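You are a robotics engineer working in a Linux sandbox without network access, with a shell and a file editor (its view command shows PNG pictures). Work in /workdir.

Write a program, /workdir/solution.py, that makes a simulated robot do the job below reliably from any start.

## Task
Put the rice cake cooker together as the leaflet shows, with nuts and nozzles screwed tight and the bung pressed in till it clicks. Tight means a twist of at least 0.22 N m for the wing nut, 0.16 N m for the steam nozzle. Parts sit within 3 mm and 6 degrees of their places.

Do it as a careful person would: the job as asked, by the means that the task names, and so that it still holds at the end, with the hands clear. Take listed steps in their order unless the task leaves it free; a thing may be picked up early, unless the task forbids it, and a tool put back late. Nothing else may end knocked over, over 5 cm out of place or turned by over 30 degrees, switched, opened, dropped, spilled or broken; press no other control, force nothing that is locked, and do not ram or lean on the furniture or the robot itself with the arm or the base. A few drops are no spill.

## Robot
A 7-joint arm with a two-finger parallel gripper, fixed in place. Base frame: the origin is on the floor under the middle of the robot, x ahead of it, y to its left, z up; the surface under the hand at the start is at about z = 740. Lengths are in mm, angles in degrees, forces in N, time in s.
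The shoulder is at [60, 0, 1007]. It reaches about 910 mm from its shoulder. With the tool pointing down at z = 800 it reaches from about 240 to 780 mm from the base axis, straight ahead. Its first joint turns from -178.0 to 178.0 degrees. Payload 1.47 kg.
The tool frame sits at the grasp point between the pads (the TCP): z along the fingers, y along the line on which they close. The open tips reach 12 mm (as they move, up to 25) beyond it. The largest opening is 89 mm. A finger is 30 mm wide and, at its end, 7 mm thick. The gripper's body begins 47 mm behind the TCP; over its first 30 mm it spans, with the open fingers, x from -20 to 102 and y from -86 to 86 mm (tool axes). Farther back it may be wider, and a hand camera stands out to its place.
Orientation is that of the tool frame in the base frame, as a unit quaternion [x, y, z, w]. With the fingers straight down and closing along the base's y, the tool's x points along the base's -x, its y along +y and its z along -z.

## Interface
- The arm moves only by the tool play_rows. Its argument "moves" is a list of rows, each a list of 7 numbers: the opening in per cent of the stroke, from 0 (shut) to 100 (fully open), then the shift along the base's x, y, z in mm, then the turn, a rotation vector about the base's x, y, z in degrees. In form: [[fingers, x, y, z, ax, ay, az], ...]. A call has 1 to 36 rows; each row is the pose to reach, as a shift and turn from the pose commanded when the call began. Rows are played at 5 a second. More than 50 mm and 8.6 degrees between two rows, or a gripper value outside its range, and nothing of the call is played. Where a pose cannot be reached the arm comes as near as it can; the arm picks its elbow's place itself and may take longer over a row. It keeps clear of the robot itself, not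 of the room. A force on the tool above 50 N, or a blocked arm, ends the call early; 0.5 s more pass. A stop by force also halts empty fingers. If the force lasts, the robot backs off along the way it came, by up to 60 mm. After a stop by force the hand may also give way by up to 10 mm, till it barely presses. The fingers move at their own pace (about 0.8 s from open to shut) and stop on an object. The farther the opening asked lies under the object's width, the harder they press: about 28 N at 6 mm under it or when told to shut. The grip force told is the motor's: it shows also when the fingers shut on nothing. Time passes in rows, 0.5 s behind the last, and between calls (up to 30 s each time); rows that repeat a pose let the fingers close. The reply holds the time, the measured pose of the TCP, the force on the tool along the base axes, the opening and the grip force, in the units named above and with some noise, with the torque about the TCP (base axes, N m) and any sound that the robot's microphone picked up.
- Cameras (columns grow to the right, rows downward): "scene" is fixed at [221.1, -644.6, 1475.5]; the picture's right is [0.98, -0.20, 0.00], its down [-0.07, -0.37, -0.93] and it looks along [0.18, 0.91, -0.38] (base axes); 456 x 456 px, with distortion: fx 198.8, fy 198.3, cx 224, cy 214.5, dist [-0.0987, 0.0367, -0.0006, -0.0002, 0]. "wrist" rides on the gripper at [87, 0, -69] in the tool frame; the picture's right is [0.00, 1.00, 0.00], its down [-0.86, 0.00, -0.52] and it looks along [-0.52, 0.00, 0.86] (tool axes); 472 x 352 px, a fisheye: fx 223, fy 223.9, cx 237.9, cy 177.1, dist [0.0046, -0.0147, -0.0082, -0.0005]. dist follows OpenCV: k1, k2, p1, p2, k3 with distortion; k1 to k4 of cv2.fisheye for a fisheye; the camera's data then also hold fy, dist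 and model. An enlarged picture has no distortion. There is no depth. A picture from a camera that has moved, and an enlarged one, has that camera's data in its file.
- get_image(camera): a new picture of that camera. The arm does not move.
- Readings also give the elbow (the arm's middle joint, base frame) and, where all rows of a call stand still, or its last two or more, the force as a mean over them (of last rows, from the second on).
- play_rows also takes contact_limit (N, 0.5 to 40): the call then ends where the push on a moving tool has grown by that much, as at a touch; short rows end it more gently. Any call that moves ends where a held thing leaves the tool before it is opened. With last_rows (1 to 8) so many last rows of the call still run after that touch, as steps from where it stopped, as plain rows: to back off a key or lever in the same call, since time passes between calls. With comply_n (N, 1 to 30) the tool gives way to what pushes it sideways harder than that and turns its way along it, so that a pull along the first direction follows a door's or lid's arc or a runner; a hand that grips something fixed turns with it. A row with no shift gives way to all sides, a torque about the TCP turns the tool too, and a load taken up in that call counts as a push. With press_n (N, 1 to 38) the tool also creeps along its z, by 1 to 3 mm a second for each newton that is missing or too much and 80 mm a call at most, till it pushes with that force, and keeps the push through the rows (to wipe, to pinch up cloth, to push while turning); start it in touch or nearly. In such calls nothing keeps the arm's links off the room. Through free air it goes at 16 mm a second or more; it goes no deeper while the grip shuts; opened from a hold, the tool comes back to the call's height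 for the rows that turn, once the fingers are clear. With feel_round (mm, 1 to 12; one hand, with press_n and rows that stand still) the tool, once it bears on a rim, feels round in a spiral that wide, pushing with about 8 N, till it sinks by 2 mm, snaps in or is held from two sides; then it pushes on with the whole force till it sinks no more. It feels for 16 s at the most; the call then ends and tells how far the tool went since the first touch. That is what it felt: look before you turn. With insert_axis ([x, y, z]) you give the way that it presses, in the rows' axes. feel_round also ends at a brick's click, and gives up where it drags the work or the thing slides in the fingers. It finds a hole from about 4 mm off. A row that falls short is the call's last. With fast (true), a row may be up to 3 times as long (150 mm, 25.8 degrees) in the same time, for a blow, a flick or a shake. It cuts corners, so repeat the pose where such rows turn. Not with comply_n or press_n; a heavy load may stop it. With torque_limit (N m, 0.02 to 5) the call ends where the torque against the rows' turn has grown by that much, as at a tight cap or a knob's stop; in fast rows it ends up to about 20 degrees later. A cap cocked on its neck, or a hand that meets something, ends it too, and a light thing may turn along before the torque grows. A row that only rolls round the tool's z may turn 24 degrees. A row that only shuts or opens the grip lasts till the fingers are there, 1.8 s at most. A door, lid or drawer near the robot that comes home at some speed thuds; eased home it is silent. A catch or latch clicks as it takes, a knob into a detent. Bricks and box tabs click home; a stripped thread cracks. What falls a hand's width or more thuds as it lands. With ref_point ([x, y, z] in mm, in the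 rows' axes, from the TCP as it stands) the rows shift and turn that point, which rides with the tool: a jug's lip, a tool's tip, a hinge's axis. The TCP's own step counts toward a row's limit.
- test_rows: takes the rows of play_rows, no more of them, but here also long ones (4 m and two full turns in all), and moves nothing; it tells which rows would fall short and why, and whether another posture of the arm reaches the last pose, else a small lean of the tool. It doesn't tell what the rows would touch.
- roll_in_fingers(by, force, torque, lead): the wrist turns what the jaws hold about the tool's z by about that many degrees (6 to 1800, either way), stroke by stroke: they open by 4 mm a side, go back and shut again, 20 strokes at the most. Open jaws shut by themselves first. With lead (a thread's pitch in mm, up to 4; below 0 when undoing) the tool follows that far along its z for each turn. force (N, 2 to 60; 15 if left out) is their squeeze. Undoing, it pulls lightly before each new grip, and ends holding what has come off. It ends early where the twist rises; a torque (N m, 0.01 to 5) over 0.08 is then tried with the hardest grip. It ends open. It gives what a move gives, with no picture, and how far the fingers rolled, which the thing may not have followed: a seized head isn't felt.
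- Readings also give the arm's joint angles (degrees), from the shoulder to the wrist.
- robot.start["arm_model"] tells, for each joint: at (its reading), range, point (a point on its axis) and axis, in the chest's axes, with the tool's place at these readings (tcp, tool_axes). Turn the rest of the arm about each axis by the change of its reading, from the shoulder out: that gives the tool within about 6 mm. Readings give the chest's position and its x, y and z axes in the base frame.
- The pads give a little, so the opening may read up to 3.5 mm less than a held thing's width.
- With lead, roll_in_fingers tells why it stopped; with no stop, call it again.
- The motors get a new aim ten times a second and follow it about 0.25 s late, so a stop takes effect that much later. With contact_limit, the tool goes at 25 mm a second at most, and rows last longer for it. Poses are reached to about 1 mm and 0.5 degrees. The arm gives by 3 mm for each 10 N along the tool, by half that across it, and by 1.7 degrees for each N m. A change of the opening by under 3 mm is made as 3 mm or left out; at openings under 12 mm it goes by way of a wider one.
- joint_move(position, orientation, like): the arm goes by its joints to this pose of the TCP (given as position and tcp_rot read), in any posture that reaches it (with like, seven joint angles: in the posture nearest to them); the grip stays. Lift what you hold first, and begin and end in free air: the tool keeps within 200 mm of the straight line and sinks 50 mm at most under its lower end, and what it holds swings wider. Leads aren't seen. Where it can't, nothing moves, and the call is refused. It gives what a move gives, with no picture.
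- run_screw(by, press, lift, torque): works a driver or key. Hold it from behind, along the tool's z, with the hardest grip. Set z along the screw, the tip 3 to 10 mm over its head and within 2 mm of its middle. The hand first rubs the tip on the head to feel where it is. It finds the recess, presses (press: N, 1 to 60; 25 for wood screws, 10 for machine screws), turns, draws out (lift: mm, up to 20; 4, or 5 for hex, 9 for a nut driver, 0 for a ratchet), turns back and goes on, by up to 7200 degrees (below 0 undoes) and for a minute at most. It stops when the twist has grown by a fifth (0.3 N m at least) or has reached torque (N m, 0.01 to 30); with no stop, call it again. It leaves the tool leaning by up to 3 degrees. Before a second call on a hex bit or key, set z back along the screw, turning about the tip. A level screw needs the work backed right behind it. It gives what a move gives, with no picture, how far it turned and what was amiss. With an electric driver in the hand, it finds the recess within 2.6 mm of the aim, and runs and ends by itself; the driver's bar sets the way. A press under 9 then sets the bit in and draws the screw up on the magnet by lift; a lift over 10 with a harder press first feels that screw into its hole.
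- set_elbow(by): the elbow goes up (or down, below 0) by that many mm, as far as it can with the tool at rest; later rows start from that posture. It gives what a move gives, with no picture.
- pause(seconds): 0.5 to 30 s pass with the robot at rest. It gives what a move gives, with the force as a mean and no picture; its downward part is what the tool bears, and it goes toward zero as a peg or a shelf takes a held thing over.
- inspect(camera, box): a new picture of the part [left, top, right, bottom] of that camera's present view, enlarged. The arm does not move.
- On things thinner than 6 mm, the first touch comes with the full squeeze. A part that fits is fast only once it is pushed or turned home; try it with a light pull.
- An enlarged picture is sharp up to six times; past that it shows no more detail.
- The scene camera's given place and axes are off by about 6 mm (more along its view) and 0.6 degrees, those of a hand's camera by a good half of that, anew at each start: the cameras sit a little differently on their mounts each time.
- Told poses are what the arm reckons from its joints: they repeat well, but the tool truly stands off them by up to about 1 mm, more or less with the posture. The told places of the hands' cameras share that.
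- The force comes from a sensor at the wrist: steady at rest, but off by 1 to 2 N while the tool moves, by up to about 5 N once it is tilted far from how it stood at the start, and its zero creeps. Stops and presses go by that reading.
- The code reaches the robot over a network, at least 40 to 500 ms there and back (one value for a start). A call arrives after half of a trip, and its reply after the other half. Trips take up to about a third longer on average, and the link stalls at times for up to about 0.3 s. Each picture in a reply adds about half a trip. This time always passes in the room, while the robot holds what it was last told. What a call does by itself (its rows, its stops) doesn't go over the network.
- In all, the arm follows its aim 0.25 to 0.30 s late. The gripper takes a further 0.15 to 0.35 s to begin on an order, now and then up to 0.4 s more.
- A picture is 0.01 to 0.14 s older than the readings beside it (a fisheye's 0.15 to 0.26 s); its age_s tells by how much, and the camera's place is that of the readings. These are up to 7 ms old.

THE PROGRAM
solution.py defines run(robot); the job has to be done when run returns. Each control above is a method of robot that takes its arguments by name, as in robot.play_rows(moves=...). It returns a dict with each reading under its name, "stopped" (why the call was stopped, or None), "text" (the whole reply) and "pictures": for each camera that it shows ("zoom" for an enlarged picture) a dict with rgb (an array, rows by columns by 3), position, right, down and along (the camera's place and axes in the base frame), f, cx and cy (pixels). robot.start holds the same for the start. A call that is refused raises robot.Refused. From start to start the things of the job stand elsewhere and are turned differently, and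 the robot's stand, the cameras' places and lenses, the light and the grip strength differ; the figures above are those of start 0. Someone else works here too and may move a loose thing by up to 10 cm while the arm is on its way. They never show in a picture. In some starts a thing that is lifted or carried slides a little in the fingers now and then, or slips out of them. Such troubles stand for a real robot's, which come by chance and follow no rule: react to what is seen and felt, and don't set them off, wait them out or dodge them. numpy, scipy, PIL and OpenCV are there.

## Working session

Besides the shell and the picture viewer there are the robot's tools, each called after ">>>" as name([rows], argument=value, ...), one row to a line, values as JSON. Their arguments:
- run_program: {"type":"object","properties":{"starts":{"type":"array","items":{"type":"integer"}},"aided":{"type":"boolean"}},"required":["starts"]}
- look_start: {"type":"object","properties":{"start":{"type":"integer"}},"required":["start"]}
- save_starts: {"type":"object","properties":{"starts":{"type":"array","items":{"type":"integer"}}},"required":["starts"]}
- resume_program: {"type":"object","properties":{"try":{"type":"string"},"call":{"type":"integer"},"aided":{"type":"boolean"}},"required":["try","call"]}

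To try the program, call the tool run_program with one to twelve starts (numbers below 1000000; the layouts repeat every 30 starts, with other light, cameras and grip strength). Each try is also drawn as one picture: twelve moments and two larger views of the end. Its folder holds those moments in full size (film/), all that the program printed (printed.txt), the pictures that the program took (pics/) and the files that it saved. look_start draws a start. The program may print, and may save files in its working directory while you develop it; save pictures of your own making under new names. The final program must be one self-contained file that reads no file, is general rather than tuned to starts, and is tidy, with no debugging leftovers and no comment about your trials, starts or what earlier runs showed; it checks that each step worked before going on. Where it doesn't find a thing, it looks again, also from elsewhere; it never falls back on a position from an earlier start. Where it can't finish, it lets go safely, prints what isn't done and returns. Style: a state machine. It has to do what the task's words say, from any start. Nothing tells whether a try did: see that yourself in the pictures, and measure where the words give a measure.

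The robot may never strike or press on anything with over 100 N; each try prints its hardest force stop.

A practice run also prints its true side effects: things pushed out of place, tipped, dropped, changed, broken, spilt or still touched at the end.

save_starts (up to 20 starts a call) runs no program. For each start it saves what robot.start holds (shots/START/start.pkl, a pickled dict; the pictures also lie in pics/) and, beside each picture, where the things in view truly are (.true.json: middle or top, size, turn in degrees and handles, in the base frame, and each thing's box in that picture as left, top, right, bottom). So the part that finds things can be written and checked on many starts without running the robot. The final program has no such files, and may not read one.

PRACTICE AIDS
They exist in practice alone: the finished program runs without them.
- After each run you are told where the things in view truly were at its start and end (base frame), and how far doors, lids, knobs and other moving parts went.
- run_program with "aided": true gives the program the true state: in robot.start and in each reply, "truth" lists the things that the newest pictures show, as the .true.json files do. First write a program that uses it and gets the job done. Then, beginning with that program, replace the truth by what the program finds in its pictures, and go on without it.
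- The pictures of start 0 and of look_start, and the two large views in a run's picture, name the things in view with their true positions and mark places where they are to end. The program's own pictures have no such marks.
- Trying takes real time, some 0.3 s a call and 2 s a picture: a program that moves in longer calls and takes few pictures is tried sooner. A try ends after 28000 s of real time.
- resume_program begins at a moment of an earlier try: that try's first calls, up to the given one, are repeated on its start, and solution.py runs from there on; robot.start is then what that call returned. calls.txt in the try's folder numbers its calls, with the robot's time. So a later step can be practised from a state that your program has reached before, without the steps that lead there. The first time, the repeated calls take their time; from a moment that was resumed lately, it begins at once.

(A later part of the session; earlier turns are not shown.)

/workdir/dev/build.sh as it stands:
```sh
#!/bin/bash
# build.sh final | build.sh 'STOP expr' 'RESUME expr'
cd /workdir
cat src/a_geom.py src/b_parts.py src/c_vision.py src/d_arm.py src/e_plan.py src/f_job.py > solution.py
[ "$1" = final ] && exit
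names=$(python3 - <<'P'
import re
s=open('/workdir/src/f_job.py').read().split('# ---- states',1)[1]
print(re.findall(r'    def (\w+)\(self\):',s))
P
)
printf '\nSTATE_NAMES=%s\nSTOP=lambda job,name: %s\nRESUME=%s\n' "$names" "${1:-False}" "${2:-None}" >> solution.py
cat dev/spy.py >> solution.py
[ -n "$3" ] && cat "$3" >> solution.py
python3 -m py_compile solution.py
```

>>> run_program(starts=[192,193,194,195,196,197,198,199,210,211,212,215])

```text
start 192: the program ran to its end; ended at 1551 s after 714 calls; force stops 0; side effects: none; picture: runs/058_start192/film.png
truly, at the start (base frame, mm): cooker drum middle [500.0, -73.0, 800.0], turned -88.0 degrees; splash plate middle [603.0, -317.0, 786.0], turned 4.0 degrees; sealing ring middle [393.0, -395.0, 744.0], turned -27.0 degrees; cooker lid middle [518.0, 180.0, 755.0], turned 91.0 degrees; bamboo tube middle [344.0, 203.0, 795.0], turned -28.0 degrees; bamboo tube middle [563.0, 369.0, 795.0], turned 17.0 degrees; bamboo tube middle [405.0, 317.0, 795.0], turned 50.0 degrees; wing nut middle [333.0, 261.0, 748.0], turned -30.0 degrees; wing nut middle [310.0, -193.0, 748.0], turned 96.0 degrees; steam nozzle middle [324.0, 54.0, 751.0], turned 79.0 degrees; steam nozzle middle [358.0, 113.0, 751.0], turned -153.0 degrees; steam nozzle middle [334.0, -57.0, 751.0], turned 18.0 degrees; filler bung middle [671.0, -118.0, 755.0], turned 37.0 degrees
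truly, at the end (base frame, mm): cooker drum middle [497.0, -73.0, 800.0], turned -95.0 degrees; sealing ring middle [497.0, -76.0, 844.0], turned 6.0 degrees; cooker lid middle [497.0, -76.0, 863.0], turned -95.0 degrees; bamboo tube middle [502.0, -26.0, 940.0], turned 21.0 degrees; bamboo tube middle [497.0, -76.0, 940.0], turned -115.0 degrees; bamboo tube middle [493.0, -125.0, 940.0], turned -89.0 degrees; wing nut middle [596.0, -84.0, 863.0], turned 121.0 degrees; wing nut middle [397.0, -67.0, 863.0], turned 138.0 degrees; steam nozzle middle [502.0, -26.0, 891.0], turned -107.0 degrees; steam nozzle middle [497.0, -76.0, 891.0], turned -116.0 degrees; steam nozzle middle [493.0, -126.0, 891.0], turned 77.0 degrees; filler bung middle [507.0, 36.0, 843.0], turned -172.0 degrees
Trouble in transfer: the part slipped out of the fingers
The cooker is together.

start 193: the program ran to its end; ended at 2195 s after 914 calls; force stops 0; side effects: none; picture: runs/058_start193/film.png
truly, at the start (base frame, mm): cooker drum middle [380.0, 384.0, 800.0], turned -45.0 degrees; splash plate middle [657.0, 345.0, 786.0], turned -26.0 degrees; sealing ring middle [483.0, 153.0, 744.0], turned -140.0 degrees; cooker lid middle [265.0, 650.0, 755.0], turned 109.0 degrees; bamboo tube middle [136.0, 509.0, 795.0], turned 39.0 degrees; bamboo tube middle [481.0, 515.0, 795.0], turned -126.0 degrees; bamboo tube middle [50.0, 568.0, 795.0], turned 97.0 degrees; wing nut middle [201.0, 328.0, 748.0], turned 50.0 degrees; wing nut middle [621.0, 58.0, 748.0], turned 34.0 degrees; steam nozzle middle [283.0, 214.0, 751.0], turned -91.0 degrees; steam nozzle middle [225.0, 266.0, 751.0], turned -111.0 degrees; steam nozzle middle [335.0, 184.0, 751.0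], turned -139.0 degrees; filler bung middle [698.0, 204.0, 755.0], turned 80.0 degrees
truly, at the end (base frame, mm): cooker drum middle [327.0, 318.0, 800.0], turned -52.0 degrees; sealing ring middle [327.0, 315.0, 844.0], turned -117.0 degrees; cooker lid middle [329.0, 315.0, 863.0], turned 128.0 degrees; bamboo tube middle [359.0, 276.0, 940.0], turned 92.0 degrees; bamboo tube middle [329.0, 315.0, 940.0], turned -49.0 degrees; bamboo tube middle [299.0, 355.0, 940.0], turned 133.0 degrees; wing nut middle [407.0, 377.0, 863.0], turned -2.0 degrees; wing nut middle [249.0, 255.0, 863.0], turned 18.0 degrees; steam nozzle middle [329.0, 315.0, 891.0], turned -61.0 degrees; steam nozzle middle [298.0, 355.0, 891.0], turned -18.0 degrees; steam nozzle middle [359.0, 276.0, 891.0], turned -118.0 degrees; filler bung middle [260.0, 405.0, 843.0], turned -171.0 degrees
Trouble in pick: the splash plate is not where it was
Trouble in carry: the part slipped out of the fingers
Trouble in pick: the part slipped out of the fingers
The cooker is together.

start 194: the program ran to its end; ended at 1468 s after 720 calls; force stops 0; side effects: none; picture: runs/058_start194/film.png
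truly, at the start (base frame, mm): cooker drum middle [398.0, 489.0, 800.0], turned -48.0 degrees; splash plate middle [667.0, 407.0, 786.0], turned 98.0 degrees; sealing ring middle [541.0, 198.0, 744.0], turned -3.0 degrees; cooker lid middle [275.0, 699.0, 755.0], turned -42.0 degrees; bamboo tube middle [29.0, 620.0, 795.0], turned 9.0 degrees; bamboo tube middle [14.0, 719.0, 795.0], turned 63.0 degrees; bamboo tube middle [119.0, 588.0, 795.0], turned -78.0 degrees; wing nut middle [195.0, 471.0, 748.0], turned 44.0 degrees; wing nut middle [370.0, 296.0, 748.0], turned 148.0 degrees; steam nozzle middle [148.0, 534.0, 751.0], turned 23.0 degrees; steam nozzle middle [306.0, 371.0, 751.0], turned -179.0 degrees; steam nozzle middle [212.0, 413.0, 751.0], turned 111.0 degrees; filler bung middle [701.0, 257.0, 755.0], turned -19.0 degrees
truly, at the end (base frame, mm): cooker drum middle [392.0, 493.0, 800.0], turned -61.0 degrees; cooker lid middle [393.0, 490.0, 863.0], turned -61.0 degrees; bamboo tube middle [369.0, 534.0, 940.0], turned 35.0 degrees; bamboo tube middle [418.0, 446.0, 940.0], turned 88.0 degrees; bamboo tube middle [394.0, 490.0, 940.0], turned -58.0 degrees; wing nut middle [306.0, 442.0, 863.0], turned 22.0 degrees; wing nut middle [481.0, 539.0, 863.0], turned 175.0 degrees; steam nozzle middle [369.0, 534.0, 891.0], turned 36.0 degrees; steam nozzle middle [417.0, 447.0, 891.0], turned -53.0 degrees; steam nozzle middle [393.0, 490.0, 891.0], turned -7.0 degrees; filler bung middle [339.0, 588.0, 843.0], turned 89.0 degrees
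Trouble in pick: the bung is not where it was
The cooker is together.

start 195: the program ran to its end; ended at 1867 s after 959 calls; force stops 0; side effects: none; picture: runs/058_start195/film.png
truly, at the start (base frame, mm): cooker drum middle [490.0, 103.0, 800.0], turned -90.0 degrees; splash plate middle [609.0, -181.0, 786.0], turned 26.0 degrees; sealing ring middle [378.0, -210.0, 744.0], turned -152.0 degrees; cooker lid middle [549.0, 404.0, 755.0], turned 86.0 degrees; bamboo tube middle [357.0, 332.0, 795.0], turned -136.0 degrees; bamboo tube middle [340.0, 405.0, 795.0], turned 129.0 degrees; bamboo tube middle [407.0, 539.0, 795.0], turned 118.0 degrees; wing nut middle [327.0, 270.0, 748.0], turned 30.0 degrees; wing nut middle [320.0, 139.0, 748.0], turned -9.0 degrees; steam nozzle middle [672.0, 80.0, 751.0], turned -79.0 degrees; steam nozzle middle [336.0, -10.0, 751.0], turned -117.0 degrees; steam nozzle middle [398.0, 270.0, 751.0], turned 34.0 degrees; filler bung middle [642.0, -336.0, 755.0], turned 153.0 degrees
truly, at the end (base frame, mm): cooker drum middle [485.0, 114.0, 800.0], turned -104.0 degrees; sealing ring middle [484.0, 112.0, 844.0], turned -119.0 degrees; cooker lid middle [484.0, 112.0, 863.0], turned 76.0 degrees; bamboo tube middle [496.0, 160.0, 940.0], turned -119.0 degrees; bamboo tube middle [472.0, 62.0, 940.0], turned 149.0 degrees; bamboo tube middle [484.0, 111.0, 940.0], turned 138.0 degrees; wing nut middle [582.0, 88.0, 863.0], turned 132.0 degrees; wing nut middle [387.0, 135.0, 863.0], turned -17.0 degrees; steam nozzle middle [472.0, 63.0, 891.0], turned -96.0 degrees; steam nozzle middle [496.0, 160.0, 891.0], turned -57.0 degrees; steam nozzle middle [484.0, 112.0, 891.0], turned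 -93.0 degrees; filler bung middle [511.0, 221.0, 843.0], turned -100.0 degrees
Trouble in transfer: the part slipped out of the fingers
Trouble in pick: the wing nut is not where it was
Trouble in transfer: the part slipped out of the fingers
Trouble in transfer: the part slipped out of the fingers
The cooker is together.

start 196: the program ran to its end; ended at 1703 s after 736 calls; force stops 0; side effects: none; picture: runs/058_start196/film.png
truly, at the start (base frame, mm): cooker drum middle [415.0, 348.0, 800.0], turned -45.0 degrees; splash plate middle [655.0, 256.0, 786.0], turned -46.0 degrees; sealing ring middle [550.0, 87.0, 744.0], turned 46.0 degrees; cooker lid middle [252.0, 640.0, 755.0], turned 46.0 degrees; bamboo tube middle [234.0, 394.0, 795.0], turned -60.0 degrees; bamboo tube middle [97.0, 612.0, 795.0], turned -20.0 degrees; bamboo tube middle [202.0, 463.0, 795.0], turned -73.0 degrees; wing nut middle [247.0, 306.0, 748.0], turned 64.0 degrees; wing nut middle [321.0, 489.0, 748.0], turned 113.0 degrees; steam nozzle middle [313.0, 236.0, 751.0], turned -171.0 degrees; steam nozzle middle [159.0, 547.0, 751.0], turned -85.0 degrees; steam nozzle middle [132.0, 444.0, 751.0], turned 175.0 degrees; filler bung middle [761.0, 208.0, 755.0], turned -117.0 degrees
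truly, at the end (base frame, mm): cooker drum middle [413.0, 348.0, 800.0], turned -51.0 degrees; sealing ring middle [414.0, 345.0, 844.0], turned 73.0 degrees; cooker lid middle [415.0, 345.0, 863.0], turned 128.0 degrees; bamboo tube middle [446.0, 306.0, 940.0], turned -177.0 degrees; bamboo tube middle [384.0, 384.0, 940.0], turned 22.0 degrees; bamboo tube middle [415.0, 345.0, 940.0], turned -17.0 degrees; wing nut middle [493.0, 408.0, 863.0], turned -22.0 degrees; wing nut middle [337.0, 283.0, 863.0], turned -164.0 degrees; steam nozzle middle [446.0, 305.0, 891.0], turned -64.0 degrees; steam nozzle middle [415.0, 345.0, 891.0], turned -26.0 degrees; steam nozzle middle [383.0, 384.0, 891.0], turned -76.0 degrees; filler bung middle [345.0, 433.0, 843.0], turned -6.0 degrees; cooker leaflet middle [826.0, 394.0, 873.0], turned -46.0 degrees
The cooker is together.

start 197: the program ran to its end; ended at 1747 s after 694 calls; force stops 0; side effects: none; picture: runs/058_start197/film.png
truly, at the start (base frame, mm): cooker drum middle [524.0, 399.0, 800.0], turned 40.0 degrees; splash plate middle [696.0, 270.0, 786.0], turned -54.0 degrees; sealing ring middle [575.0, 71.0, 744.0], turned 16.0 degrees; cooker lid middle [343.0, 650.0, 755.0], turned -123.0 degrees; bamboo tube middle [134.0, 471.0, 795.0], turned -58.0 degrees; bamboo tube middle [162.0, 587.0, 795.0], turned 51.0 degrees; bamboo tube middle [266.0, 395.0, 795.0], turned -136.0 degrees; wing nut middle [171.0, 506.0, 748.0], turned 144.0 degrees; wing nut middle [370.0, 174.0, 748.0], turned -30.0 degrees; steam nozzle middle [243.0, 531.0, 751.0], turned 33.0 degrees; steam nozzle middle [384.0, 246.0, 751.0], turned -116.0 degrees; steam nozzle middle [301.0, 324.0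, 751.0], turned -95.0 degrees; filler bung middle [798.0, 132.0, 755.0], turned 94.0 degrees
truly, at the end (base frame, mm): cooker drum middle [524.0, 396.0, 800.0], turned 28.0 degrees; sealing ring middle [527.0, 397.0, 844.0], turned 99.0 degrees; cooker lid middle [526.0, 397.0, 863.0], turned -152.0 degrees; bamboo tube middle [570.0, 420.0, 940.0], turned -116.0 degrees; bamboo tube middle [482.0, 373.0, 940.0], turned -2.0 degrees; bamboo tube middle [526.0, 396.0, 940.0], turned -170.0 degrees; wing nut middle [480.0, 486.0, 863.0], turned 174.0 degrees; wing nut middle [574.0, 309.0, 863.0], turned 162.0 degrees; steam nozzle middle [570.0, 420.0, 891.0], turned 26.0 degrees; steam nozzle middle [526.0, 397.0, 891.0], turned -40.0 degrees; steam nozzle middle [482.0, 373.0, 891.0], turned -35.0 degrees; filler bung middle [428.0, 345.0, 843.0], turned 111.0 degrees; cooker leaflet middle [884.0, 444.0, 873.0], turned -35.0 degrees
Trouble in pick: the part slipped out of the fingers
The cooker is together.

start 198: the program ran to its end; ended at 1747 s after 799 calls; force stops 0; side effects: none; picture: runs/058_start198/film.png
truly, at the start (base frame, mm): cooker drum middle [435.0, 59.0, 800.0], turned -99.0 degrees; splash plate middle [571.0, -217.0, 786.0], turned 152.0 degrees; sealing ring middle [355.0, -195.0, 744.0], turned -90.0 degrees; cooker lid middle [567.0, 372.0, 755.0], turned 62.0 degrees; bamboo tube middle [359.0, 353.0, 795.0], turned 68.0 degrees; bamboo tube middle [375.0, 473.0, 795.0], turned 157.0 degrees; bamboo tube middle [266.0, 443.0, 795.0], turned -176.0 degrees; wing nut middle [265.0, 100.0, 748.0], turned 86.0 degrees; wing nut middle [270.0, 10.0, 748.0], turned 19.0 degrees; steam nozzle middle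 [373.0, 256.0, 751.0], turned 1.0 degrees; steam nozzle middle [270.0, 272.0, 751.0], turned -124.0 degrees; steam nozzle middle [403.0, -321.0, 751.0], turned 70.0 degrees; filler bung middle [604.0, -347.0, 755.0], turned 155.0 degrees; cooker leaflet middle [777.0, -222.0, 873.0], turned -88.0 degrees
truly, at the end (base frame, mm): cooker drum middle [467.0, 14.0, 800.0], turned -118.0 degrees; sealing ring middle [466.0, 12.0, 844.0], turned -67.0 degrees; cooker lid middle [465.0, 12.0, 863.0], turned 62.0 degrees; bamboo tube middle [465.0, 11.0, 940.0], turned 82.0 degrees; bamboo tube middle [441.0, -33.0, 940.0], turned 164.0 degrees; bamboo tube middle [487.0, 56.0, 940.0], turned -179.0 degrees; wing nut middle [554.0, -35.0, 863.0], turned 113.0 degrees; wing nut middle [377.0, 58.0, 863.0], turned -35.0 degrees; steam nozzle middle [488.0, 56.0, 891.0], turned -92.0 degrees; steam nozzle middle [442.0, -33.0, 891.0], turned -102.0 degrees; steam nozzle middle [465.0, 12.0, 891.0], turned -97.0 degrees; filler bung middle [518.0, 111.0, 843.0], turned -95.0 degrees; cooker leaflet middle [777.0, -222.0, 873.0], turned -88.0 degrees
Trouble in pick: the part slipped out of the fingers
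The cooker is together.

start 199: the program ran to its end; ended at 2106 s after 995 calls; force stops 0; side effects: none; picture: runs/058_start199/film.png
truly, at the start (base frame, mm): cooker drum middle [403.0, 476.0, 800.0], turned -45.0 degrees; splash plate middle [613.0, 381.0, 786.0], turned 55.0 degrees; sealing ring middle [535.0, 156.0, 744.0], turned 90.0 degrees; cooker lid middle [287.0, 810.0, 755.0], turned 133.0 degrees; bamboo tube middle [77.0, 524.0, 795.0], turned -141.0 degrees; bamboo tube middle [228.0, 568.0, 795.0], turned -12.0 degrees; bamboo tube middle [159.0, 711.0, 795.0], turned -169.0 degrees; wing nut middle [311.0, 222.0, 748.0], turned 126.0 degrees; wing nut middle [183.0, 630.0, 748.0], turned 122.0 degrees; steam nozzle middle [92.0, 609.0, 751.0], turned 148.0 degrees; steam nozzle middle [313.0, 358.0, 751.0], turned -17.0 degrees; steam nozzle middle [339.0, 306.0, 751.0], turned -48.0 degrees; filler bung middle [687.0, 268.0, 755.0], turned -84.0 degrees
truly, at the end (base frame, mm): cooker drum middle [395.0, 483.0, 800.0], turned -63.0 degrees; sealing ring middle [396.0, 480.0, 844.0], turned 110.0 degrees; cooker lid middle [397.0, 480.0, 863.0], turned 117.0 degrees; bamboo tube middle [374.0, 525.0, 940.0], turned -111.0 degrees; bamboo tube middle [397.0, 480.0, 940.0], turned 31.0 degrees; bamboo tube middle [419.0, 435.0, 940.0], turned -134.0 degrees; wing nut middle [307.0, 435.0, 863.0], turned -166.0 degrees; wing nut middle [485.0, 526.0, 863.0], turned 171.0 degrees; steam nozzle middle [374.0, 525.0, 891.0], turned -70.0 degrees; steam nozzle middle [419.0, 436.0, 891.0], turned 63.0 degrees; steam nozzle middle [397.0, 480.0, 891.0], turned -58.0 degrees; filler bung middle [345.0, 580.0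, 843.0], turned 10.0 degrees
Trouble in carry: the part slipped out of the fingers
Trouble in carry: the part slipped out of the fingers
Trouble in transfer: the part slipped out of the fingers
Trouble in insert: the arm was stopped: it fell short
Trouble in put_aside: the arm was stopped: it fell short
Trouble in pick: the steam nozzle is not where it was
Trouble in transfer: the part slipped out of the fingers
The cooker is together.

start 210: the program ran to its end; ended at 2045 s after 945 calls; force stops 0; side effects: none; picture: runs/058_start210/film.png
truly, at the start (base frame, mm): cooker drum middle [530.0, 440.0, 800.0], turned -41.0 degrees; splash plate middle [775.0, 261.0, 786.0], turned 54.0 degrees; sealing ring middle [655.0, 77.0, 744.0], turned 140.0 degrees; cooker lid middle [397.0, 722.0, 755.0], turned -58.0 degrees; bamboo tube middle [135.0, 515.0, 795.0], turned -98.0 degrees; bamboo tube middle [260.0, 526.0, 795.0], turned -170.0 degrees; bamboo tube middle [98.0, 600.0, 795.0], turned -29.0 degrees; wing nut middle [292.0, 427.0, 748.0], turned -16.0 degrees; wing nut middle [570.0, 175.0, 748.0], turned 125.0 degrees; steam nozzle middle [453.0, 283.0, 751.0], turned -125.0 degrees; steam nozzle middle [390.0, 335.0, 751.0], turned 158.0 degrees; steam nozzle middle [339.0, 382.0, 751.0], turned -58.0 degrees; filler bung middle [605.0, 265.0, 755.0], turned 169.0 degrees
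truly, at the end (base frame, mm): cooker drum middle [502.0, 391.0, 800.0], turned -54.0 degrees; sealing ring middle [503.0, 389.0, 844.0], turned 162.0 degrees; cooker lid middle [503.0, 388.0, 863.0], turned -54.0 degrees; bamboo tube middle [474.0, 428.0, 940.0], turned -54.0 degrees; bamboo tube middle [533.0, 347.0, 940.0], turned -108.0 degrees; bamboo tube middle [503.0, 387.0, 940.0], turned 10.0 degrees; wing nut middle [584.0, 448.0, 863.0], turned 170.0 degrees; wing nut middle [422.0, 330.0, 863.0], turned -179.0 degrees; steam nozzle middle [532.0, 347.0, 891.0], turned 109.0 degrees; steam nozzle middle [503.0, 388.0, 891.0], turned -71.0 degrees; steam nozzle middle [473.0, 428.0, 891.0], turned 121.0 degrees; filler bung middle [437.0, 479.0, 843.0], turned -19.0 degrees
Trouble in carry: the part slipped out of the fingers
Trouble in pick: the part slipped out of the fingers
Trouble in carry: the part slipped out of the fingers
The cooker is together.

start 211: the program ran to its end; ended at 1391 s after 646 calls; force stops 0; side effects: none; picture: runs/058_start211/film.png
truly, at the start (base frame, mm): cooker drum middle [507.0, 46.0, 800.0], turned -95.0 degrees; splash plate middle [595.0, -190.0, 786.0], turned -93.0 degrees; sealing ring middle [400.0, -257.0, 744.0], turned 17.0 degrees; cooker lid middle [589.0, 364.0, 755.0], turned -95.0 degrees; bamboo tube middle [319.0, 434.0, 795.0], turned 19.0 degrees; bamboo tube middle [410.0, 418.0, 795.0], turned -5.0 degrees; bamboo tube middle [329.0, 354.0, 795.0], turned 97.0 degrees; wing nut middle [421.0, 234.0, 748.0], turned -140.0 degrees; wing nut middle [337.0, 48.0, 748.0], turned -11.0 degrees; steam nozzle middle [349.0, 139.0, 751.0], turned 160.0 degrees;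 steam nozzle middle [291.0, 122.0, 751.0], turned 116.0 degrees; steam nozzle middle [317.0, -66.0, 751.0], turned 40.0 degrees; filler bung middle [541.0, -343.0, 755.0], turned -85.0 degrees
truly, at the end (base frame, mm): cooker drum middle [510.0, 68.0, 800.0], turned -110.0 degrees; sealing ring middle [510.0, 65.0, 844.0], turned 44.0 degrees; cooker lid middle [510.0, 65.0, 863.0], turned -110.0 degrees; bamboo tube middle [509.0, 65.0, 940.0], turned 31.0 degrees; bamboo tube middle [492.0, 17.0, 940.0], turned 16.0 degrees; bamboo tube middle [527.0, 112.0, 940.0], turned 115.0 degrees; wing nut middle [415.0, 99.0, 863.0], turned 151.0 degrees; wing nut middle [604.0, 31.0, 863.0], turned 128.0 degrees; steam nozzle middle [493.0, 18.0, 891.0], turned -99.0 degrees; steam nozzle middle [526.0, 112.0, 891.0], turned -91.0 degrees; steam nozzle middle [510.0, 65.0, 891.0], turned -78.0 degrees; filler bung middle [547.0, 171.0, 843.0], turned 20.0 degrees; cooker leaflet middle [813.0, -156.0, 873.0], turned -86.0 degrees
The cooker is together.

start 212: the program ran to its end; ended at 1533 s after 671 calls; force stops 0; side effects: none; picture: runs/058_start212/film.png
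truly, at the start (base frame, mm): cooker drum middle [345.0, 490.0, 800.0], turned -45.0 degrees; splash plate middle [585.0, 391.0, 786.0], turned 48.0 degrees; sealing ring middle [430.0, 255.0, 744.0], turned 43.0 degrees; cooker lid middle [287.0, 792.0, 755.0], turned -33.0 degrees; bamboo tube middle [-17.0, 715.0, 795.0], turned 25.0 degrees; bamboo tube middle [149.0, 625.0, 795.0], turned 151.0 degrees; bamboo tube middle [76.0, 673.0, 795.0], turned -30.0 degrees; wing nut middle [100.0, 508.0, 748.0], turned -151.0 degrees; wing nut middle [612.0, 188.0, 748.0], turned -151.0 degrees; steam nozzle middle [283.0, 314.0, 751.0], turned -99.0 degrees; steam nozzle middle [84.0, 583.0, 751.0], turned -39.0 degrees; steam nozzle middle [158.0, 463.0, 751.0], turned -94.0 degrees; filler bung middle [720.0, 275.0, 755.0], turned -79.0 degrees
truly, at the end (base frame, mm): cooker drum middle [329.0, 499.0, 800.0], turned -64.0 degrees; sealing ring middle [330.0, 497.0, 844.0], turned 49.0 degrees; cooker lid middle [330.0, 497.0, 863.0], turned -63.0 degrees; bamboo tube middle [352.0, 452.0, 940.0], turned 45.0 degrees; bamboo tube middle [307.0, 541.0, 940.0], turned -173.0 degrees; bamboo tube middle [330.0, 497.0, 940.0], turned -17.0 degrees; wing nut middle [419.0, 541.0, 863.0], turned 174.0 degrees; wing nut middle [240.0, 452.0, 863.0], turned 22.0 degrees; steam nozzle middle [307.0, 542.0, 891.0], turned -7.0 degrees; steam nozzle middle [352.0, 453.0, 891.0], turned 22.0 degrees; steam nozzle middle [330.0, 497.0, 891.0], turned -56.0 degrees; filler bung middle [280.0, 597.0, 843.0], turned 14.0 degrees
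The cooker is together.

start 215: the program ran to its end; ended at 1458 s after 684 calls; force stops 1, the hardest at 66 N; side effects: none; picture: runs/058_start215/film.png
truly, at the start (base frame, mm): cooker drum middle [332.0, 412.0, 800.0], turned -45.0 degrees; splash plate middle [567.0, 323.0, 786.0], turned -38.0 degrees; sealing ring middle [444.0, 162.0, 744.0], turned -34.0 degrees; cooker lid middle [227.0, 692.0, 755.0], turned -28.0 degrees; bamboo tube middle [411.0, 566.0, 795.0], turned -137.0 degrees; bamboo tube middle [134.0, 372.0, 795.0], turned 56.0 degrees; bamboo tube middle [88.0, 536.0, 795.0], turned 168.0 degrees; wing nut middle [25.0, 580.0, 748.0], turned -65.0 degrees; wing nut middle [286.0, 219.0, 748.0], turned -13.0 degrees; steam nozzle middle [113.0, 475.0, 751.0], turned -172.0 degrees; steam nozzle middle [204.0, 320.0, 751.0], turned -81.0 degrees; steam nozzle middle [151.0, 516.0, 751.0], turned -167.0 degrees; filler bung middle [677.0, 181.0, 755.0], turned -92.0 degrees
truly, at the end (base frame, mm): cooker drum middle [326.0, 419.0, 800.0], turned -64.0 degrees; sealing ring middle [327.0, 415.0, 844.0], turned -19.0 degrees; cooker lid middle [328.0, 416.0, 863.0], turned -64.0 degrees; bamboo tube middle [305.0, 461.0, 940.0], turned -79.0 degrees; bamboo tube middle [328.0, 416.0, 940.0], turned 123.0 degrees; bamboo tube middle [350.0, 371.0, 940.0], turned -163.0 degrees; wing nut middle [417.0, 461.0, 863.0], turned -6.0 degrees; wing nut middle [238.0, 372.0, 863.0], turned -163.0 degrees; steam nozzle middle [350.0, 371.0, 891.0], turned -49.0 degrees; steam nozzle middle [306.0, 461.0, 891.0], turned -9.0 degrees; steam nozzle middle [328.0, 416.0, 891.0], turned -52.0 degrees; filler bung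 middle [278.0, 517.0, 843.0], turned 8.0 degrees; cooker leaflet middle [732.0, 445.0, 873.0], turned -40.0 degrees
The cooker is together.
```

```bash
cd /workdir; ls runs/058_start215; wc -l runs/058_start215/calls.txt; grep -n -i "force\|stop" runs/058_start215/calls.txt | grep -v "changed by as much\|torque" | head -10 | cut -c1-300; head -5 runs/058_start215/calls.txt | cut -c1-300
```

```text
calls.txt
film
film.png
pics
printed.txt
solution.py
684 runs/058_start215/calls.txt
1 0.8 s play_rows
2 4.3 s joint_move
3 5.3 s pause
4 5.4 s inspect
5 7.7 s joint_move
```

```bash
cd /workdir; awk '{printf "%s:%s:%s ", $1,$2,substr($4,1,2)}' runs/058_start215/calls.txt | tr ' ' '\n' | sed -n '520,620p' | tr '\n' ' '; echo; ls runs/058_start215/pics | sed -n '1,3p;$p'; for r in runs/05[256]_*; do awk -v r=$r '/^== /{s=$4} s=="push_home"&&/heard|above|force on the tool (rose|was|exc)/{print r, $0}' $r/log.txt; done | sed -E 's/ q\[[^]]*\]//' | cut -c1-220
```

```text
520:1090.7:pl 521:1099.4:pl 522:1104.6:pl 523:1105.4:pl 524:1107.8:pl 525:1109.0:pl 526:1110.6:pl 527:1111.7:pl 528:1112.9:jo 529:1114.7:jo 530:1116.6:jo 531:1117.7:pa 532:1117.8:in 533:1119.5:pl 534:1120.6:pa 535:1120.6:in 536:1121.5:pl 537:1125.1:pl 538:1126.5:pl 539:1127.5:pl 540:1131.4:pl 541:1132.3:se 542:1133.4:pa 543:1133.5:in 544:1136.1:pl 545:1138.3:pl 546:1140.3:pl 547:1142.7:pl 548:1144.5:pl 549:1145.3:pl 550:1176.4:ro 551:1228.2:ro 552:1229.0:pl 553:1230.2:pl 554:1231.4:pl 555:1233.9:jo 556:1235.0:pa 557:1235.0:in 558:1238.1:jo 559:1239.2:pa 560:1239.2:in 561:1246.6:pl 562:1249.3:jo 563:1250.3:pa 564:1250.4:in 565:1252.5:pl 566:1253.5:pa 567:1253.6:in 568:1254.5:pl 569:1256.7:pl 570:1258.3:pl 571:1259.3:pl 572:1264.2:pl 573:1266.8:pl 574:1267.7:se 575:1268.8:pa 576:1268.8:in 577:1271.7:pl 578:1273.9:pl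 579:1276.1:pl 580:1278.3:pl 581:1280.5:pl 582:1282.7:pl 583:1284.8:pl 584:1286.7:pl 585:1287.6:pl 586:1288.4:pl 587:1289.8:pl 588:1292.6:pl 589:1293.8:pl 590:1295.2:pl 591:1296.7:jo 592:1297.7:jo 593:1298.8:pa 594:1298.8:in 595:1301.9:jo 596:1303.0:pa 597:1303.1:in 598:1309.1:pl 599:1311.3:jo 600:1312.4:pa 601:1312.4:in 602:1315.3:pl 603:1316.4:pa 604:1316.4:in 605:1318.3:pl 606:1321.5:pl 607:1323.3:pl 608:1324.3:pl 609:1329.2:pl 610:1330.3:pa 611:1330.3:in 612:1333.3:pa 613:1333.3:in 614:1334.5:pl 615:1336.7:pl 616:1341.3:pl 617:1342.5:pl 618:1343.7:pl 619:1345.1:pl 620:1346.2:jo 
000_scene.json
000_scene.png
000_wrist.json
743_zoom.png
runs/052_start127   #634 t1448.3 play 2 [0.0, -0.7, 0.3, -1.2, 0.0, 0.0, 0.0]  p[417.7, -270.1, 882.3] w0.0 F[3.4, -4.2, 19.9] M0.03  {'heard': 'snap'}
runs/052_start129   #567 t1261.9 play 2 [0.0, -0.5, -0.6, -1.2, 0.0, 0.0, 0.0]  p[381.2, 381.5, 882.0] w0.0 F[5.4, 1.7, 17.1] M0.01  {'heard': 'snap'}
runs/052_start132   #1010 t2089.0 play 2 [0.0, -0.1, -0.3, -1.2, 0.0, 0.0, 0.0]  p[511.9, 40.3, 881.8] w0.0 F[2.8, 5.2, 19.6] M0.0  {'heard': 'snap'}
runs/052_start134   #697 t1397.5 play 2 [0.0, -0.3, -0.3, -1.2, 0.0, 0.0, 0.0]  p[339.3, 597.4, 882.8] w0.0 F[-4.5, 5.4, 22.9] M-0.01  {'heard': 'snap'}
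runs/055_start138   #725 t1598.7 play 2 [0.0, -0.3, -0.7, -1.2, 0.0, 0.0, 0.0]  p[487.9, 114.1, 882.0] w0.0 F[-1.0, 0.7, 24.6] M-0.01  {'heard': 'snap'}
runs/055_start150   #740 t1621.0 play 2 [0.0, 0.6, -1.1, -1.2, 0.0, 0.0, 0.0]  p[444.0, 479.4, 882.1] w0.0 F[-4.5, 4.7, 17.3] M-0.04  {'heard': 'snap'}
runs/055_start157   #585 t1471.1 play 2 [0.0, -0.2, 0.0, -1.2, 0.0, 0.0, 0.0]  p[416.6, -269.0, 882.6] w0.0 F[0.3, 0.7, 1.2] M0.03 stopped in row 2: the force on the tool passed its limit at 50 N (the readings are from a
runs/055_start162   #809 t1619.0 play 2 [0.0, -0.8, -0.8, -1.2, 0.0, 0.0, 0.0]  p[510.1, 37.1, 881.4] w0.0 F[-0.1, 2.4, 23.7] M-0.02  {'heard': 'snap'}
runs/055_start166   #712 t1482.2 play 2 [0.0, 0.6, -1.3, -1.2, 0.0, 0.0, 0.0]  p[349.3, 434.7, 882.0] w0.0 F[-6.1, 5.3, 21.6] M0.02  {'heard': 'snap'}
runs/055_start168   #741 t1526.1 play 2 [0.0, -0.5, -0.6, -1.2, 0.0, 0.0, 0.0]  p[507.9, 107.2, 882.2] w0.0 F[0.2, 6.5, 20.3] M0.0  {'heard': 'snap'}
runs/056_start180   #932 t1815.8 play 2 [0.0, 0.2, -0.1, -1.2, 0.0, 0.0, 0.0]  p[414.5, 496.1, 882.6] w0.0 F[3.5, 5.2, 19.3] M0.0  {'heard': 'snap'}
runs/056_start181   #556 t1274.4 play 2 [0.0, -0.4, 0.0, -1.2, 0.0, 0.0, 0.0]  p[522.2, 155.7, 882.3] w0.0 F[3.7, -2.2, 17.8] M0.02  {'heard': 'snap'}
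runs/056_start182   #603 t1402.7 play 2 [0.0, 0.4, -0.2, -1.2, 0.0, 0.0, 0.0]  p[273.8, 579.6, 882.0] w0.0 F[4.7, 1.8, 19.1] M0.01  {'heard': 'snap'}
runs/056_start183   #549 t1178.5 play 2 [0.0, 0.5, -0.7, -1.2, 0.0, 0.0, 0.0]  p[395.2, 481.6, 882.0] w0.0 F[1.3, 2.9, 25.4] M0.01  {'heard': 'snap'}
runs/056_start187   #656 t1486.8 play 2 [0.0, -0.4, -0.1, -1.2, 0.0, 0.0, 0.0]  p[428.0, -273.0, 881.9] w0.0 F[1.9, -0.3, 23.0] M0.0  {'heard': 'snap'}
runs/056_start188   #786 t1548.2 play 2 [0.0, 0.3, -0.5, -1.2, 0.0, 0.0, 0.0]  p[377.5, 520.5, 882.1] w0.0 F[-0.2, 0.1, 26.6] M0.0  {'heard': 'snap'}
runs/056_start190   #547 t1400.0 play 2 [0.0, -0.2, -0.6, -1.2, 0.0, 0.0, 0.0]  p[534.7, 506.7, 882.1] w0.0 F[5.2, 3.8, 17.6] M0.01  {'heard': 'snap'}
```

```bash
cd /workdir; cat > solution.py <<'E'
def run(robot):
    print({k: robot.start.get(k) for k in ("time", "position", "contact_force", "gripper_width", "stopped", "heard")})
E
```

```text
(no output)
```

>>> resume_program(try="058_start215", call=583)

```text
start 215: the program ran to its end; ended at 1285 s after 0 calls; force stops 1, the hardest at 66 N; side effects: bumbong bung is still touched; picture: runs/059_start215/film.png
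truly, at the start (base frame, mm): cooker drum middle [332.0, 412.0, 800.0], turned -45.0 degrees; splash plate middle [567.0, 323.0, 786.0], turned -38.0 degrees; sealing ring middle [444.0, 162.0, 744.0], turned -34.0 degrees; cooker lid middle [227.0, 692.0, 755.0], turned -28.0 degrees; bamboo tube middle [411.0, 566.0, 795.0], turned -137.0 degrees; bamboo tube middle [134.0, 372.0, 795.0], turned 56.0 degrees; bamboo tube middle [88.0, 536.0, 795.0], turned 168.0 degrees; wing nut middle [25.0, 580.0, 748.0], turned -65.0 degrees; wing nut middle [286.0, 219.0, 748.0], turned -13.0 degrees; steam nozzle middle [113.0, 475.0, 751.0], turned -172.0 degrees; steam nozzle middle [204.0, 320.0, 751.0], turned -81.0 degrees; steam nozzle middle [151.0, 516.0, 751.0], turned -167.0 degrees; filler bung middle [677.0, 181.0, 755.0], turned -92.0 degrees
truly, at the end (base frame, mm): cooker drum middle [326.0, 419.0, 800.0], turned -64.0 degrees; sealing ring middle [327.0, 415.0, 844.0], turned -19.0 degrees; cooker lid middle [328.0, 416.0, 863.0], turned -64.0 degrees; bamboo tube middle [411.0, 566.0, 795.0], turned -137.0 degrees; bamboo tube middle [134.0, 372.0, 795.0], turned 56.0 degrees; bamboo tube middle [88.0, 536.0, 795.0], turned 168.0 degrees; wing nut middle [417.0, 461.0, 863.0], turned -6.0 degrees; steam nozzle middle [350.0, 371.0, 891.0], turned -49.0 degrees; steam nozzle middle [306.0, 461.0, 891.0], turned -9.0 degrees; steam nozzle middle [328.0, 416.0, 891.0], turned -52.0 degrees; filler bung middle [278.0, 517.0, 843.0], turned 8.0 degrees
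{'time': 1284.8, 'position': [277.9, 517.6, 867.2], 'contact_force': [1.4, 4.8, 1.9], 'gripper_width': 26.0, 'stopped': None, 'heard': None}
```

```bash
cd /workdir; dev/build.sh final; cmp solution.py tmp/final_058.py
```

```text
(no output)
```

```bash
cd /workdir; cat > solution.py <<'E'
def run(robot):
    print({k: robot.start.get(k) for k in ("time", "position", "contact_force", "gripper_width", "stopped", "heard")})
E
```

```text
(no output)
```

>>> resume_program(try="058_start215", call=582)

```text
start 215: the program ran to its end; ended at 1283 s after 0 calls; force stops 1, the hardest at 66 N; side effects: bumbong bung is still touched; picture: runs/060_start215/film.png
truly, at the start (base frame, mm): cooker drum middle [332.0, 412.0, 800.0], turned -45.0 degrees; splash plate middle [567.0, 323.0, 786.0], turned -38.0 degrees; sealing ring middle [444.0, 162.0, 744.0], turned -34.0 degrees; cooker lid middle [227.0, 692.0, 755.0], turned -28.0 degrees; bamboo tube middle [411.0, 566.0, 795.0], turned -137.0 degrees; bamboo tube middle [134.0, 372.0, 795.0], turned 56.0 degrees; bamboo tube middle [88.0, 536.0, 795.0], turned 168.0 degrees; wing nut middle [25.0, 580.0, 748.0], turned -65.0 degrees; wing nut middle [286.0, 219.0, 748.0], turned -13.0 degrees; steam nozzle middle [113.0, 475.0, 751.0], turned -172.0 degrees; steam nozzle middle [204.0, 320.0, 751.0], turned -81.0 degrees; steam nozzle middle [151.0, 516.0, 751.0], turned -167.0 degrees; filler bung middle [677.0, 181.0, 755.0], turned -92.0 degrees
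truly, at the end (base frame, mm): cooker drum middle [326.0, 420.0, 800.0], turned -64.0 degrees; sealing ring middle [327.0, 415.0, 844.0], turned -19.0 degrees; cooker lid middle [328.0, 416.0, 863.0], turned -64.0 degrees; bamboo tube middle [411.0, 566.0, 795.0], turned -137.0 degrees; bamboo tube middle [134.0, 372.0, 795.0], turned 56.0 degrees; bamboo tube middle [88.0, 536.0, 795.0], turned 168.0 degrees; wing nut middle [417.0, 461.0, 863.0], turned -6.0 degrees; steam nozzle middle [350.0, 371.0, 891.0], turned -49.0 degrees; steam nozzle middle [306.0, 461.0, 891.0], turned -9.0 degrees; steam nozzle middle [328.0, 416.0, 891.0], turned -53.0 degrees; filler bung middle [278.0, 518.0, 843.0], turned 8.0 degrees
{'time': 1282.7, 'position': [278.4, 518.0, 867.2], 'contact_force': [-0.6, -2.0, 16.3], 'gripper_width': 26.0, 'stopped': None, 'heard': 'snap'}
```

```bash
cd /workdir; dev/build.sh final; cmp solution.py tmp/final_058.py; for r in runs/05[2567]_*; do awk -v r=$r '/^== /{s=$4} s=="press"&&/heard|passed its limit/{print r, $0}' $r/log.txt; done | sed -E 's/ q\[[^]]*\]//; s/\[0.0, 0.0, 0.0, 0.0, 0.0, 0.0, 0.0\]//' | cut -c1-200; grep -l "passed its limit" runs/0[45]*/log.txt
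```

```text
runs/052_start126   #622 t1576.2 play 8  {'press_n': 21, 'comply_n': 2} p[493.3, 541.1, 866.6] w26.0 F[-0.71, -0.79, 18.45] M0.02  {'heard': 'snap'}
runs/052_start128   #536 t1134.0 play 8  {'press_n': 21, 'comply_n': 2} p[398.3, 517.2, 866.6] w25.9 F[-2.24, -0.58, 18.97] M-0.04  {'heard': 'snap'}
runs/052_start131   #633 t1278.6 play 8  {'press_n': 18, 'comply_n': 2} p[373.4, 393.1, 866.8] w25.5 F[-0.78, -1.26, 15.29] M0.01  {'heard': 'snap'}
runs/052_start133   #538 t1156.0 play 8  {'press_n': 2} p[308.8, 473.6, 867.4] w25.5 F[1.93, 4.87, 2.82] M0.06  {'heard': 'snap'}
runs/052_start135   #793 t1827.0 play 8  {'press_n': 21, 'comply_n': 2} p[496.6, 214.1, 866.9] w26.0 F[-0.95, -0.99, 18.16] M-0.01  {'heard': 'snap'}
runs/052_start136   #681 t1634.8 play 8  {'press_n': 14, 'comply_n': 2} p[346.5, 439.2, 867.9] w26.0 F[-2.28, -2.06, 11.41] M0.01  {'heard': 'snap', 'stops so far': 1}
runs/052_start137   #679 t1399.1 play 8  {'press_n': 18, 'comply_n': 2} p[423.2, 349.1, 867.5] w25.5 F[-0.94, -0.67, 15.18] M0.04  {'heard': 'snap'}
runs/055_start160   #665 t1375.7 play 8  {'press_n': 18, 'comply_n': 2} p[538.5, 504.7, 869.4] w25.5 F[-0.45, -3.01, 15.65] M0.0  {'heard': 'snap'}
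runs/055_start161   #583 t1254.0 play 8  {'press_n': 18, 'comply_n': 2} p[375.4, 401.8, 868.6] w25.5 F[-2.13, -0.86, 15.4] M0.0  {'heard': 'snap'}
runs/055_start163   #731 t1568.8 play 8  {'press_n': 18, 'comply_n': 2} p[312.9, 478.0, 867.5] w26.0 F[-1.42, -1.39, 15.37] M-0.03  {'heard': 'snap'}
runs/055_start164   #1100 t2177.3 play 8  {'press_n': 18, 'comply_n': 2} p[337.2, 588.8, 867.2] w26.0 F[-0.01, -0.87, 15.12] M0.0  {'heard': 'snap'}
runs/055_start165   #666 t1365.1 play 8  {'press_n': 18, 'comply_n': 2} p[513.8, 224.9, 867.1] w26.0 F[-1.27, 0.14, 15.25] M-0.01  {'heard': 'snap'}
runs/055_start167   #734 t1672.7 play 8  {'press_n': 18, 'comply_n': 2} p[421.9, 353.1, 867.2] w25.5 F[-2.42, 0.59, 15.38] M-0.02  {'heard': 'snap'}
runs/056_start184   #546 t1170.5 play 8  {'press_n': 21, 'comply_n': 2} p[580.1, 120.4, 867.1] w25.9 F[-2.27, -1.4, 18.21] M-0.04  {'heard': 'snap'}
runs/056_start186   #615 t1359.2 play 8  {'press_n': 18, 'comply_n': 2} p[492.5, 542.6, 867.3] w26.0 F[-1.3, -1.03, 15.25] M-0.03  {'heard': 'snap'}
runs/056_start189   #793 t1826.1 play 8  {'press_n': 21, 'comply_n': 2} p[388.8, 375.0, 867.4] w25.9 F[-1.21, -1.01, 18.47] M0.02  {'heard': 'snap'}
runs/056_start191   #687 t1394.7 play 8  {'press_n': 21, 'comply_n': 2} p[380.7, 407.2, 867.2] w25.5 F[0.94, -0.73, 18.84] M0.05  {'heard': 'snap'}
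runs/057_start185   #835 t1880.5 play 8  {'press_n': 18, 'comply_n': 2} p[277.6, 515.7, 867.5] w25.9 F[-1.13, -1.61, 15.71] M0.0  {'heard': 'snap'}
runs/050_start109/log.txt
runs/050_start122/log.txt
runs/055_start157/log.txt
```

```bash
cd /workdir; cmp solution.py tmp/final_058.py && echo final build in place; for f in runs/05[0-7]_*/log.txt; do grep -m1 -n "stops so far" $f | sed -E "s/ q\[[^]]*\]//; s|^|$f |" | cut -c1-330; done; grep -h "passed its limit" runs/050_start109/log.txt runs/050_start122/log.txt | cut -c1-330
```

```text
final build in place
runs/050_start109/log.txt 599:  #561 t1115.1 play 13 [0.0, -137.7, 16.1, -151.0, 0.0, 0.0, -76.9]  p[252.4, 538.6, 884.9] w24.8 F[-0.2, 0.1, -13.1] M-0.02 stopped in row 13: the force on the tool passed its limit at 79 N (the readings are from after the stop) {'stops so far': '1, the hardest at 79 N'}
runs/050_start122/log.txt 791:  #816 t1876.8 play 13 [0.0, -43.3, 150.4, -151.0, 0.0, 0.0, -81.0]  p[287.4, 650.7, 885.4] w25.2 F[0.8, -2.8, -11.6] M-0.01 stopped in row 13: the force on the tool passed its limit at 73 N (the readings are from after the stop) {'stops so far': '1, the hardest at 73 N'}
runs/052_start136/log.txt 441:  #407 t866.4 play 6 [0.0, -30.4, -10.0, -79.0, 7.9, -10.3, 9.8]  p[1.4, 637.3, 930.8] w25.2 F[0.2, -0.2, -1.3] M0.06 stopped in row 4: the arm was blocked (arm near the robot's body) {'stops so far': 1}
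runs/055_start157/log.txt 647:  #585 t1471.1 play 2 [0.0, -0.2, 0.0, -1.2, 0.0, 0.0, 0.0]  p[416.6, -269.0, 882.6] w0.0 F[0.3, 0.7, 1.2] M0.03 stopped in row 2: the force on the tool passed its limit at 50 N (the readings are from after the stop) {'heard': 'snap', 'stops so far': '1, the hardest at 50 N'}
  #561 t1115.1 play 13 [0.0, -137.7, 16.1, -151.0, 0.0, 0.0, -76.9]  p[252.4, 538.6, 884.9] w24.8 F[-0.2, 0.1, -13.1] M-0.02 q[64, 23, 8, 102, -5, 54, 2] stopped in row 13: the force on the tool passed its limit at 79 N (the readings are from after the stop) {'stops so far': '1, the hardest at 79 N'}
!! TROUBLE recover the arm was stopped: stopped in row 13: the force on the tool passed its limit at 79 N (the readings are from after the stop); the commanded pose is now the measured one
  #562 t1117.0 play 4 [0.0, -20.9, -10.8, -84.2, -1.7, 1.9, -0.3]  p[251.0, 540.3, 884.7] w24.8 F[0.2, 0.2, -11.7] M-0.02 q[63, 23, 9, 102, -5, 54, 2] stopped in row 4: the force on the tool passed its limit at 91 N (the readings are from after the stop) {'stops so far': '2, the hardest at 91 N'}
!! TROUBLE recover the arm was stopped: stopped in row 4: the force on the tool passed its limit at 91 N (the readings are from after the stop); the commanded pose is now the measured one
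  #563 t1118.7 play 4 [0.0, -19.5, -12.5, -84.0, -1.8, 1.5, 0.2]  p[251.0, 541.4, 884.6] w24.8 F[0.1, 0.6, -12.8] M-0.05 q[62, 23, 10, 102, -5, 53, 2] stopped in row 4: the force on the tool passed its limit at 61 N (the readings are from after the stop) {'stops so far': '3, the hardest at 91 N'}
!! TROUBLE recover the arm was stopped: stopped in row 4: the force on the tool passed its limit at 61 N (the readings are from after the stop); the commanded pose is now the measured one
  #564 t1120.3 play 4 [0.0, -19.5, -13.6, -83.9, -2.6, 0.9, 0.2]  p[250.5, 542.1, 884.6] w24.8 F[5.6, 0.7, -2.3] M-0.03 q[62, 23, 10, 102, -5, 52, 3] stopped in row 4: the force on the tool passed its limit at 80 N (the readings are from after the stop) {'stops so far': '4, the hardest at 91 N'}
!! TROUBLE recover the arm was stopped: stopped in row 4: the force on the tool passed its limit at 80 N (the readings are from after the stop); the commanded pose is now the measured one
  #816 t1876.8 play 13 [0.0, -43.3, 150.4, -151.0, 0.0, 0.0, -81.0]  p[287.4, 650.7, 885.4] w25.2 F[0.8, -2.8, -11.6] M-0.01 q[73, 49, -3, 58, 0, 71, 0] stopped in row 13: the force on the tool passed its limit at 73 N (the readings are from after the stop) {'stops so far': '1, the hardest at 73 N'}
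!! TROUBLE recover the arm was stopped: stopped in row 13: the force on the tool passed its limit at 73 N (the readings are from after the stop); the commanded pose is now the measured one
  #817 t1878.8 play 4 [0.0, -17.3, -4.0, -84.7, -0.6, 2.6, 0.8]  p[283.9, 657.6, 885.4] w24.7 F[-1.0, -4.2, -10.7] M-0.03 q[72, 49, -1, 58, 0, 70, -1] stopped in row 4: the force on the tool passed its limit at 73 N (the readings are from after the stop) {'stops so far': '2, the hardest at 73 N'}
!! TROUBLE recover the arm was stopped: stopped in row 4: the force on the tool passed its limit at 73 N (the readings are from after the stop); the commanded pose is now the measured one
  #818 t1880.7 play 4 [0.0, -13.8, -10.9, -84.7, -2.4, 1.7, -0.2]  p[285.4, 659.0, 884.9] w24.7 F[-0.6, -5.6, -8.7] M0.0 q[71, 49, 0, 59, 0, 69, -1] stopped in row 4: the force on the tool passed its limit at 68 N (the readings are from after the stop) {'stops so far': '3, the hardest at 73 N'}
!! TROUBLE recover the arm was stopped: stopped in row 4: the force on the tool passed its limit at 68 N (the readings are from after the stop); the commanded pose is now the measured one
  #819 t1882.7 play 5 [0.0, -15.3, -12.3, -84.2, -3.2, 1.3, -0.1]  p[285.2, 660.0, 885.1] w24.7 F[-0.3, -5.4, -7.3] M0.01 q[71, 49, 1, 58, -1, 69, -1] stopped in row 4: the force on the tool passed its limit at 64 N (the readings are from after the stop) {'stops so far': '4, the hardest at 73 N'}
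!! TROUBLE recover the arm was stopped: stopped in row 4: the force on the tool passed its limit at 64 N (the readings are from after the stop); the commanded pose is now the measured one
```

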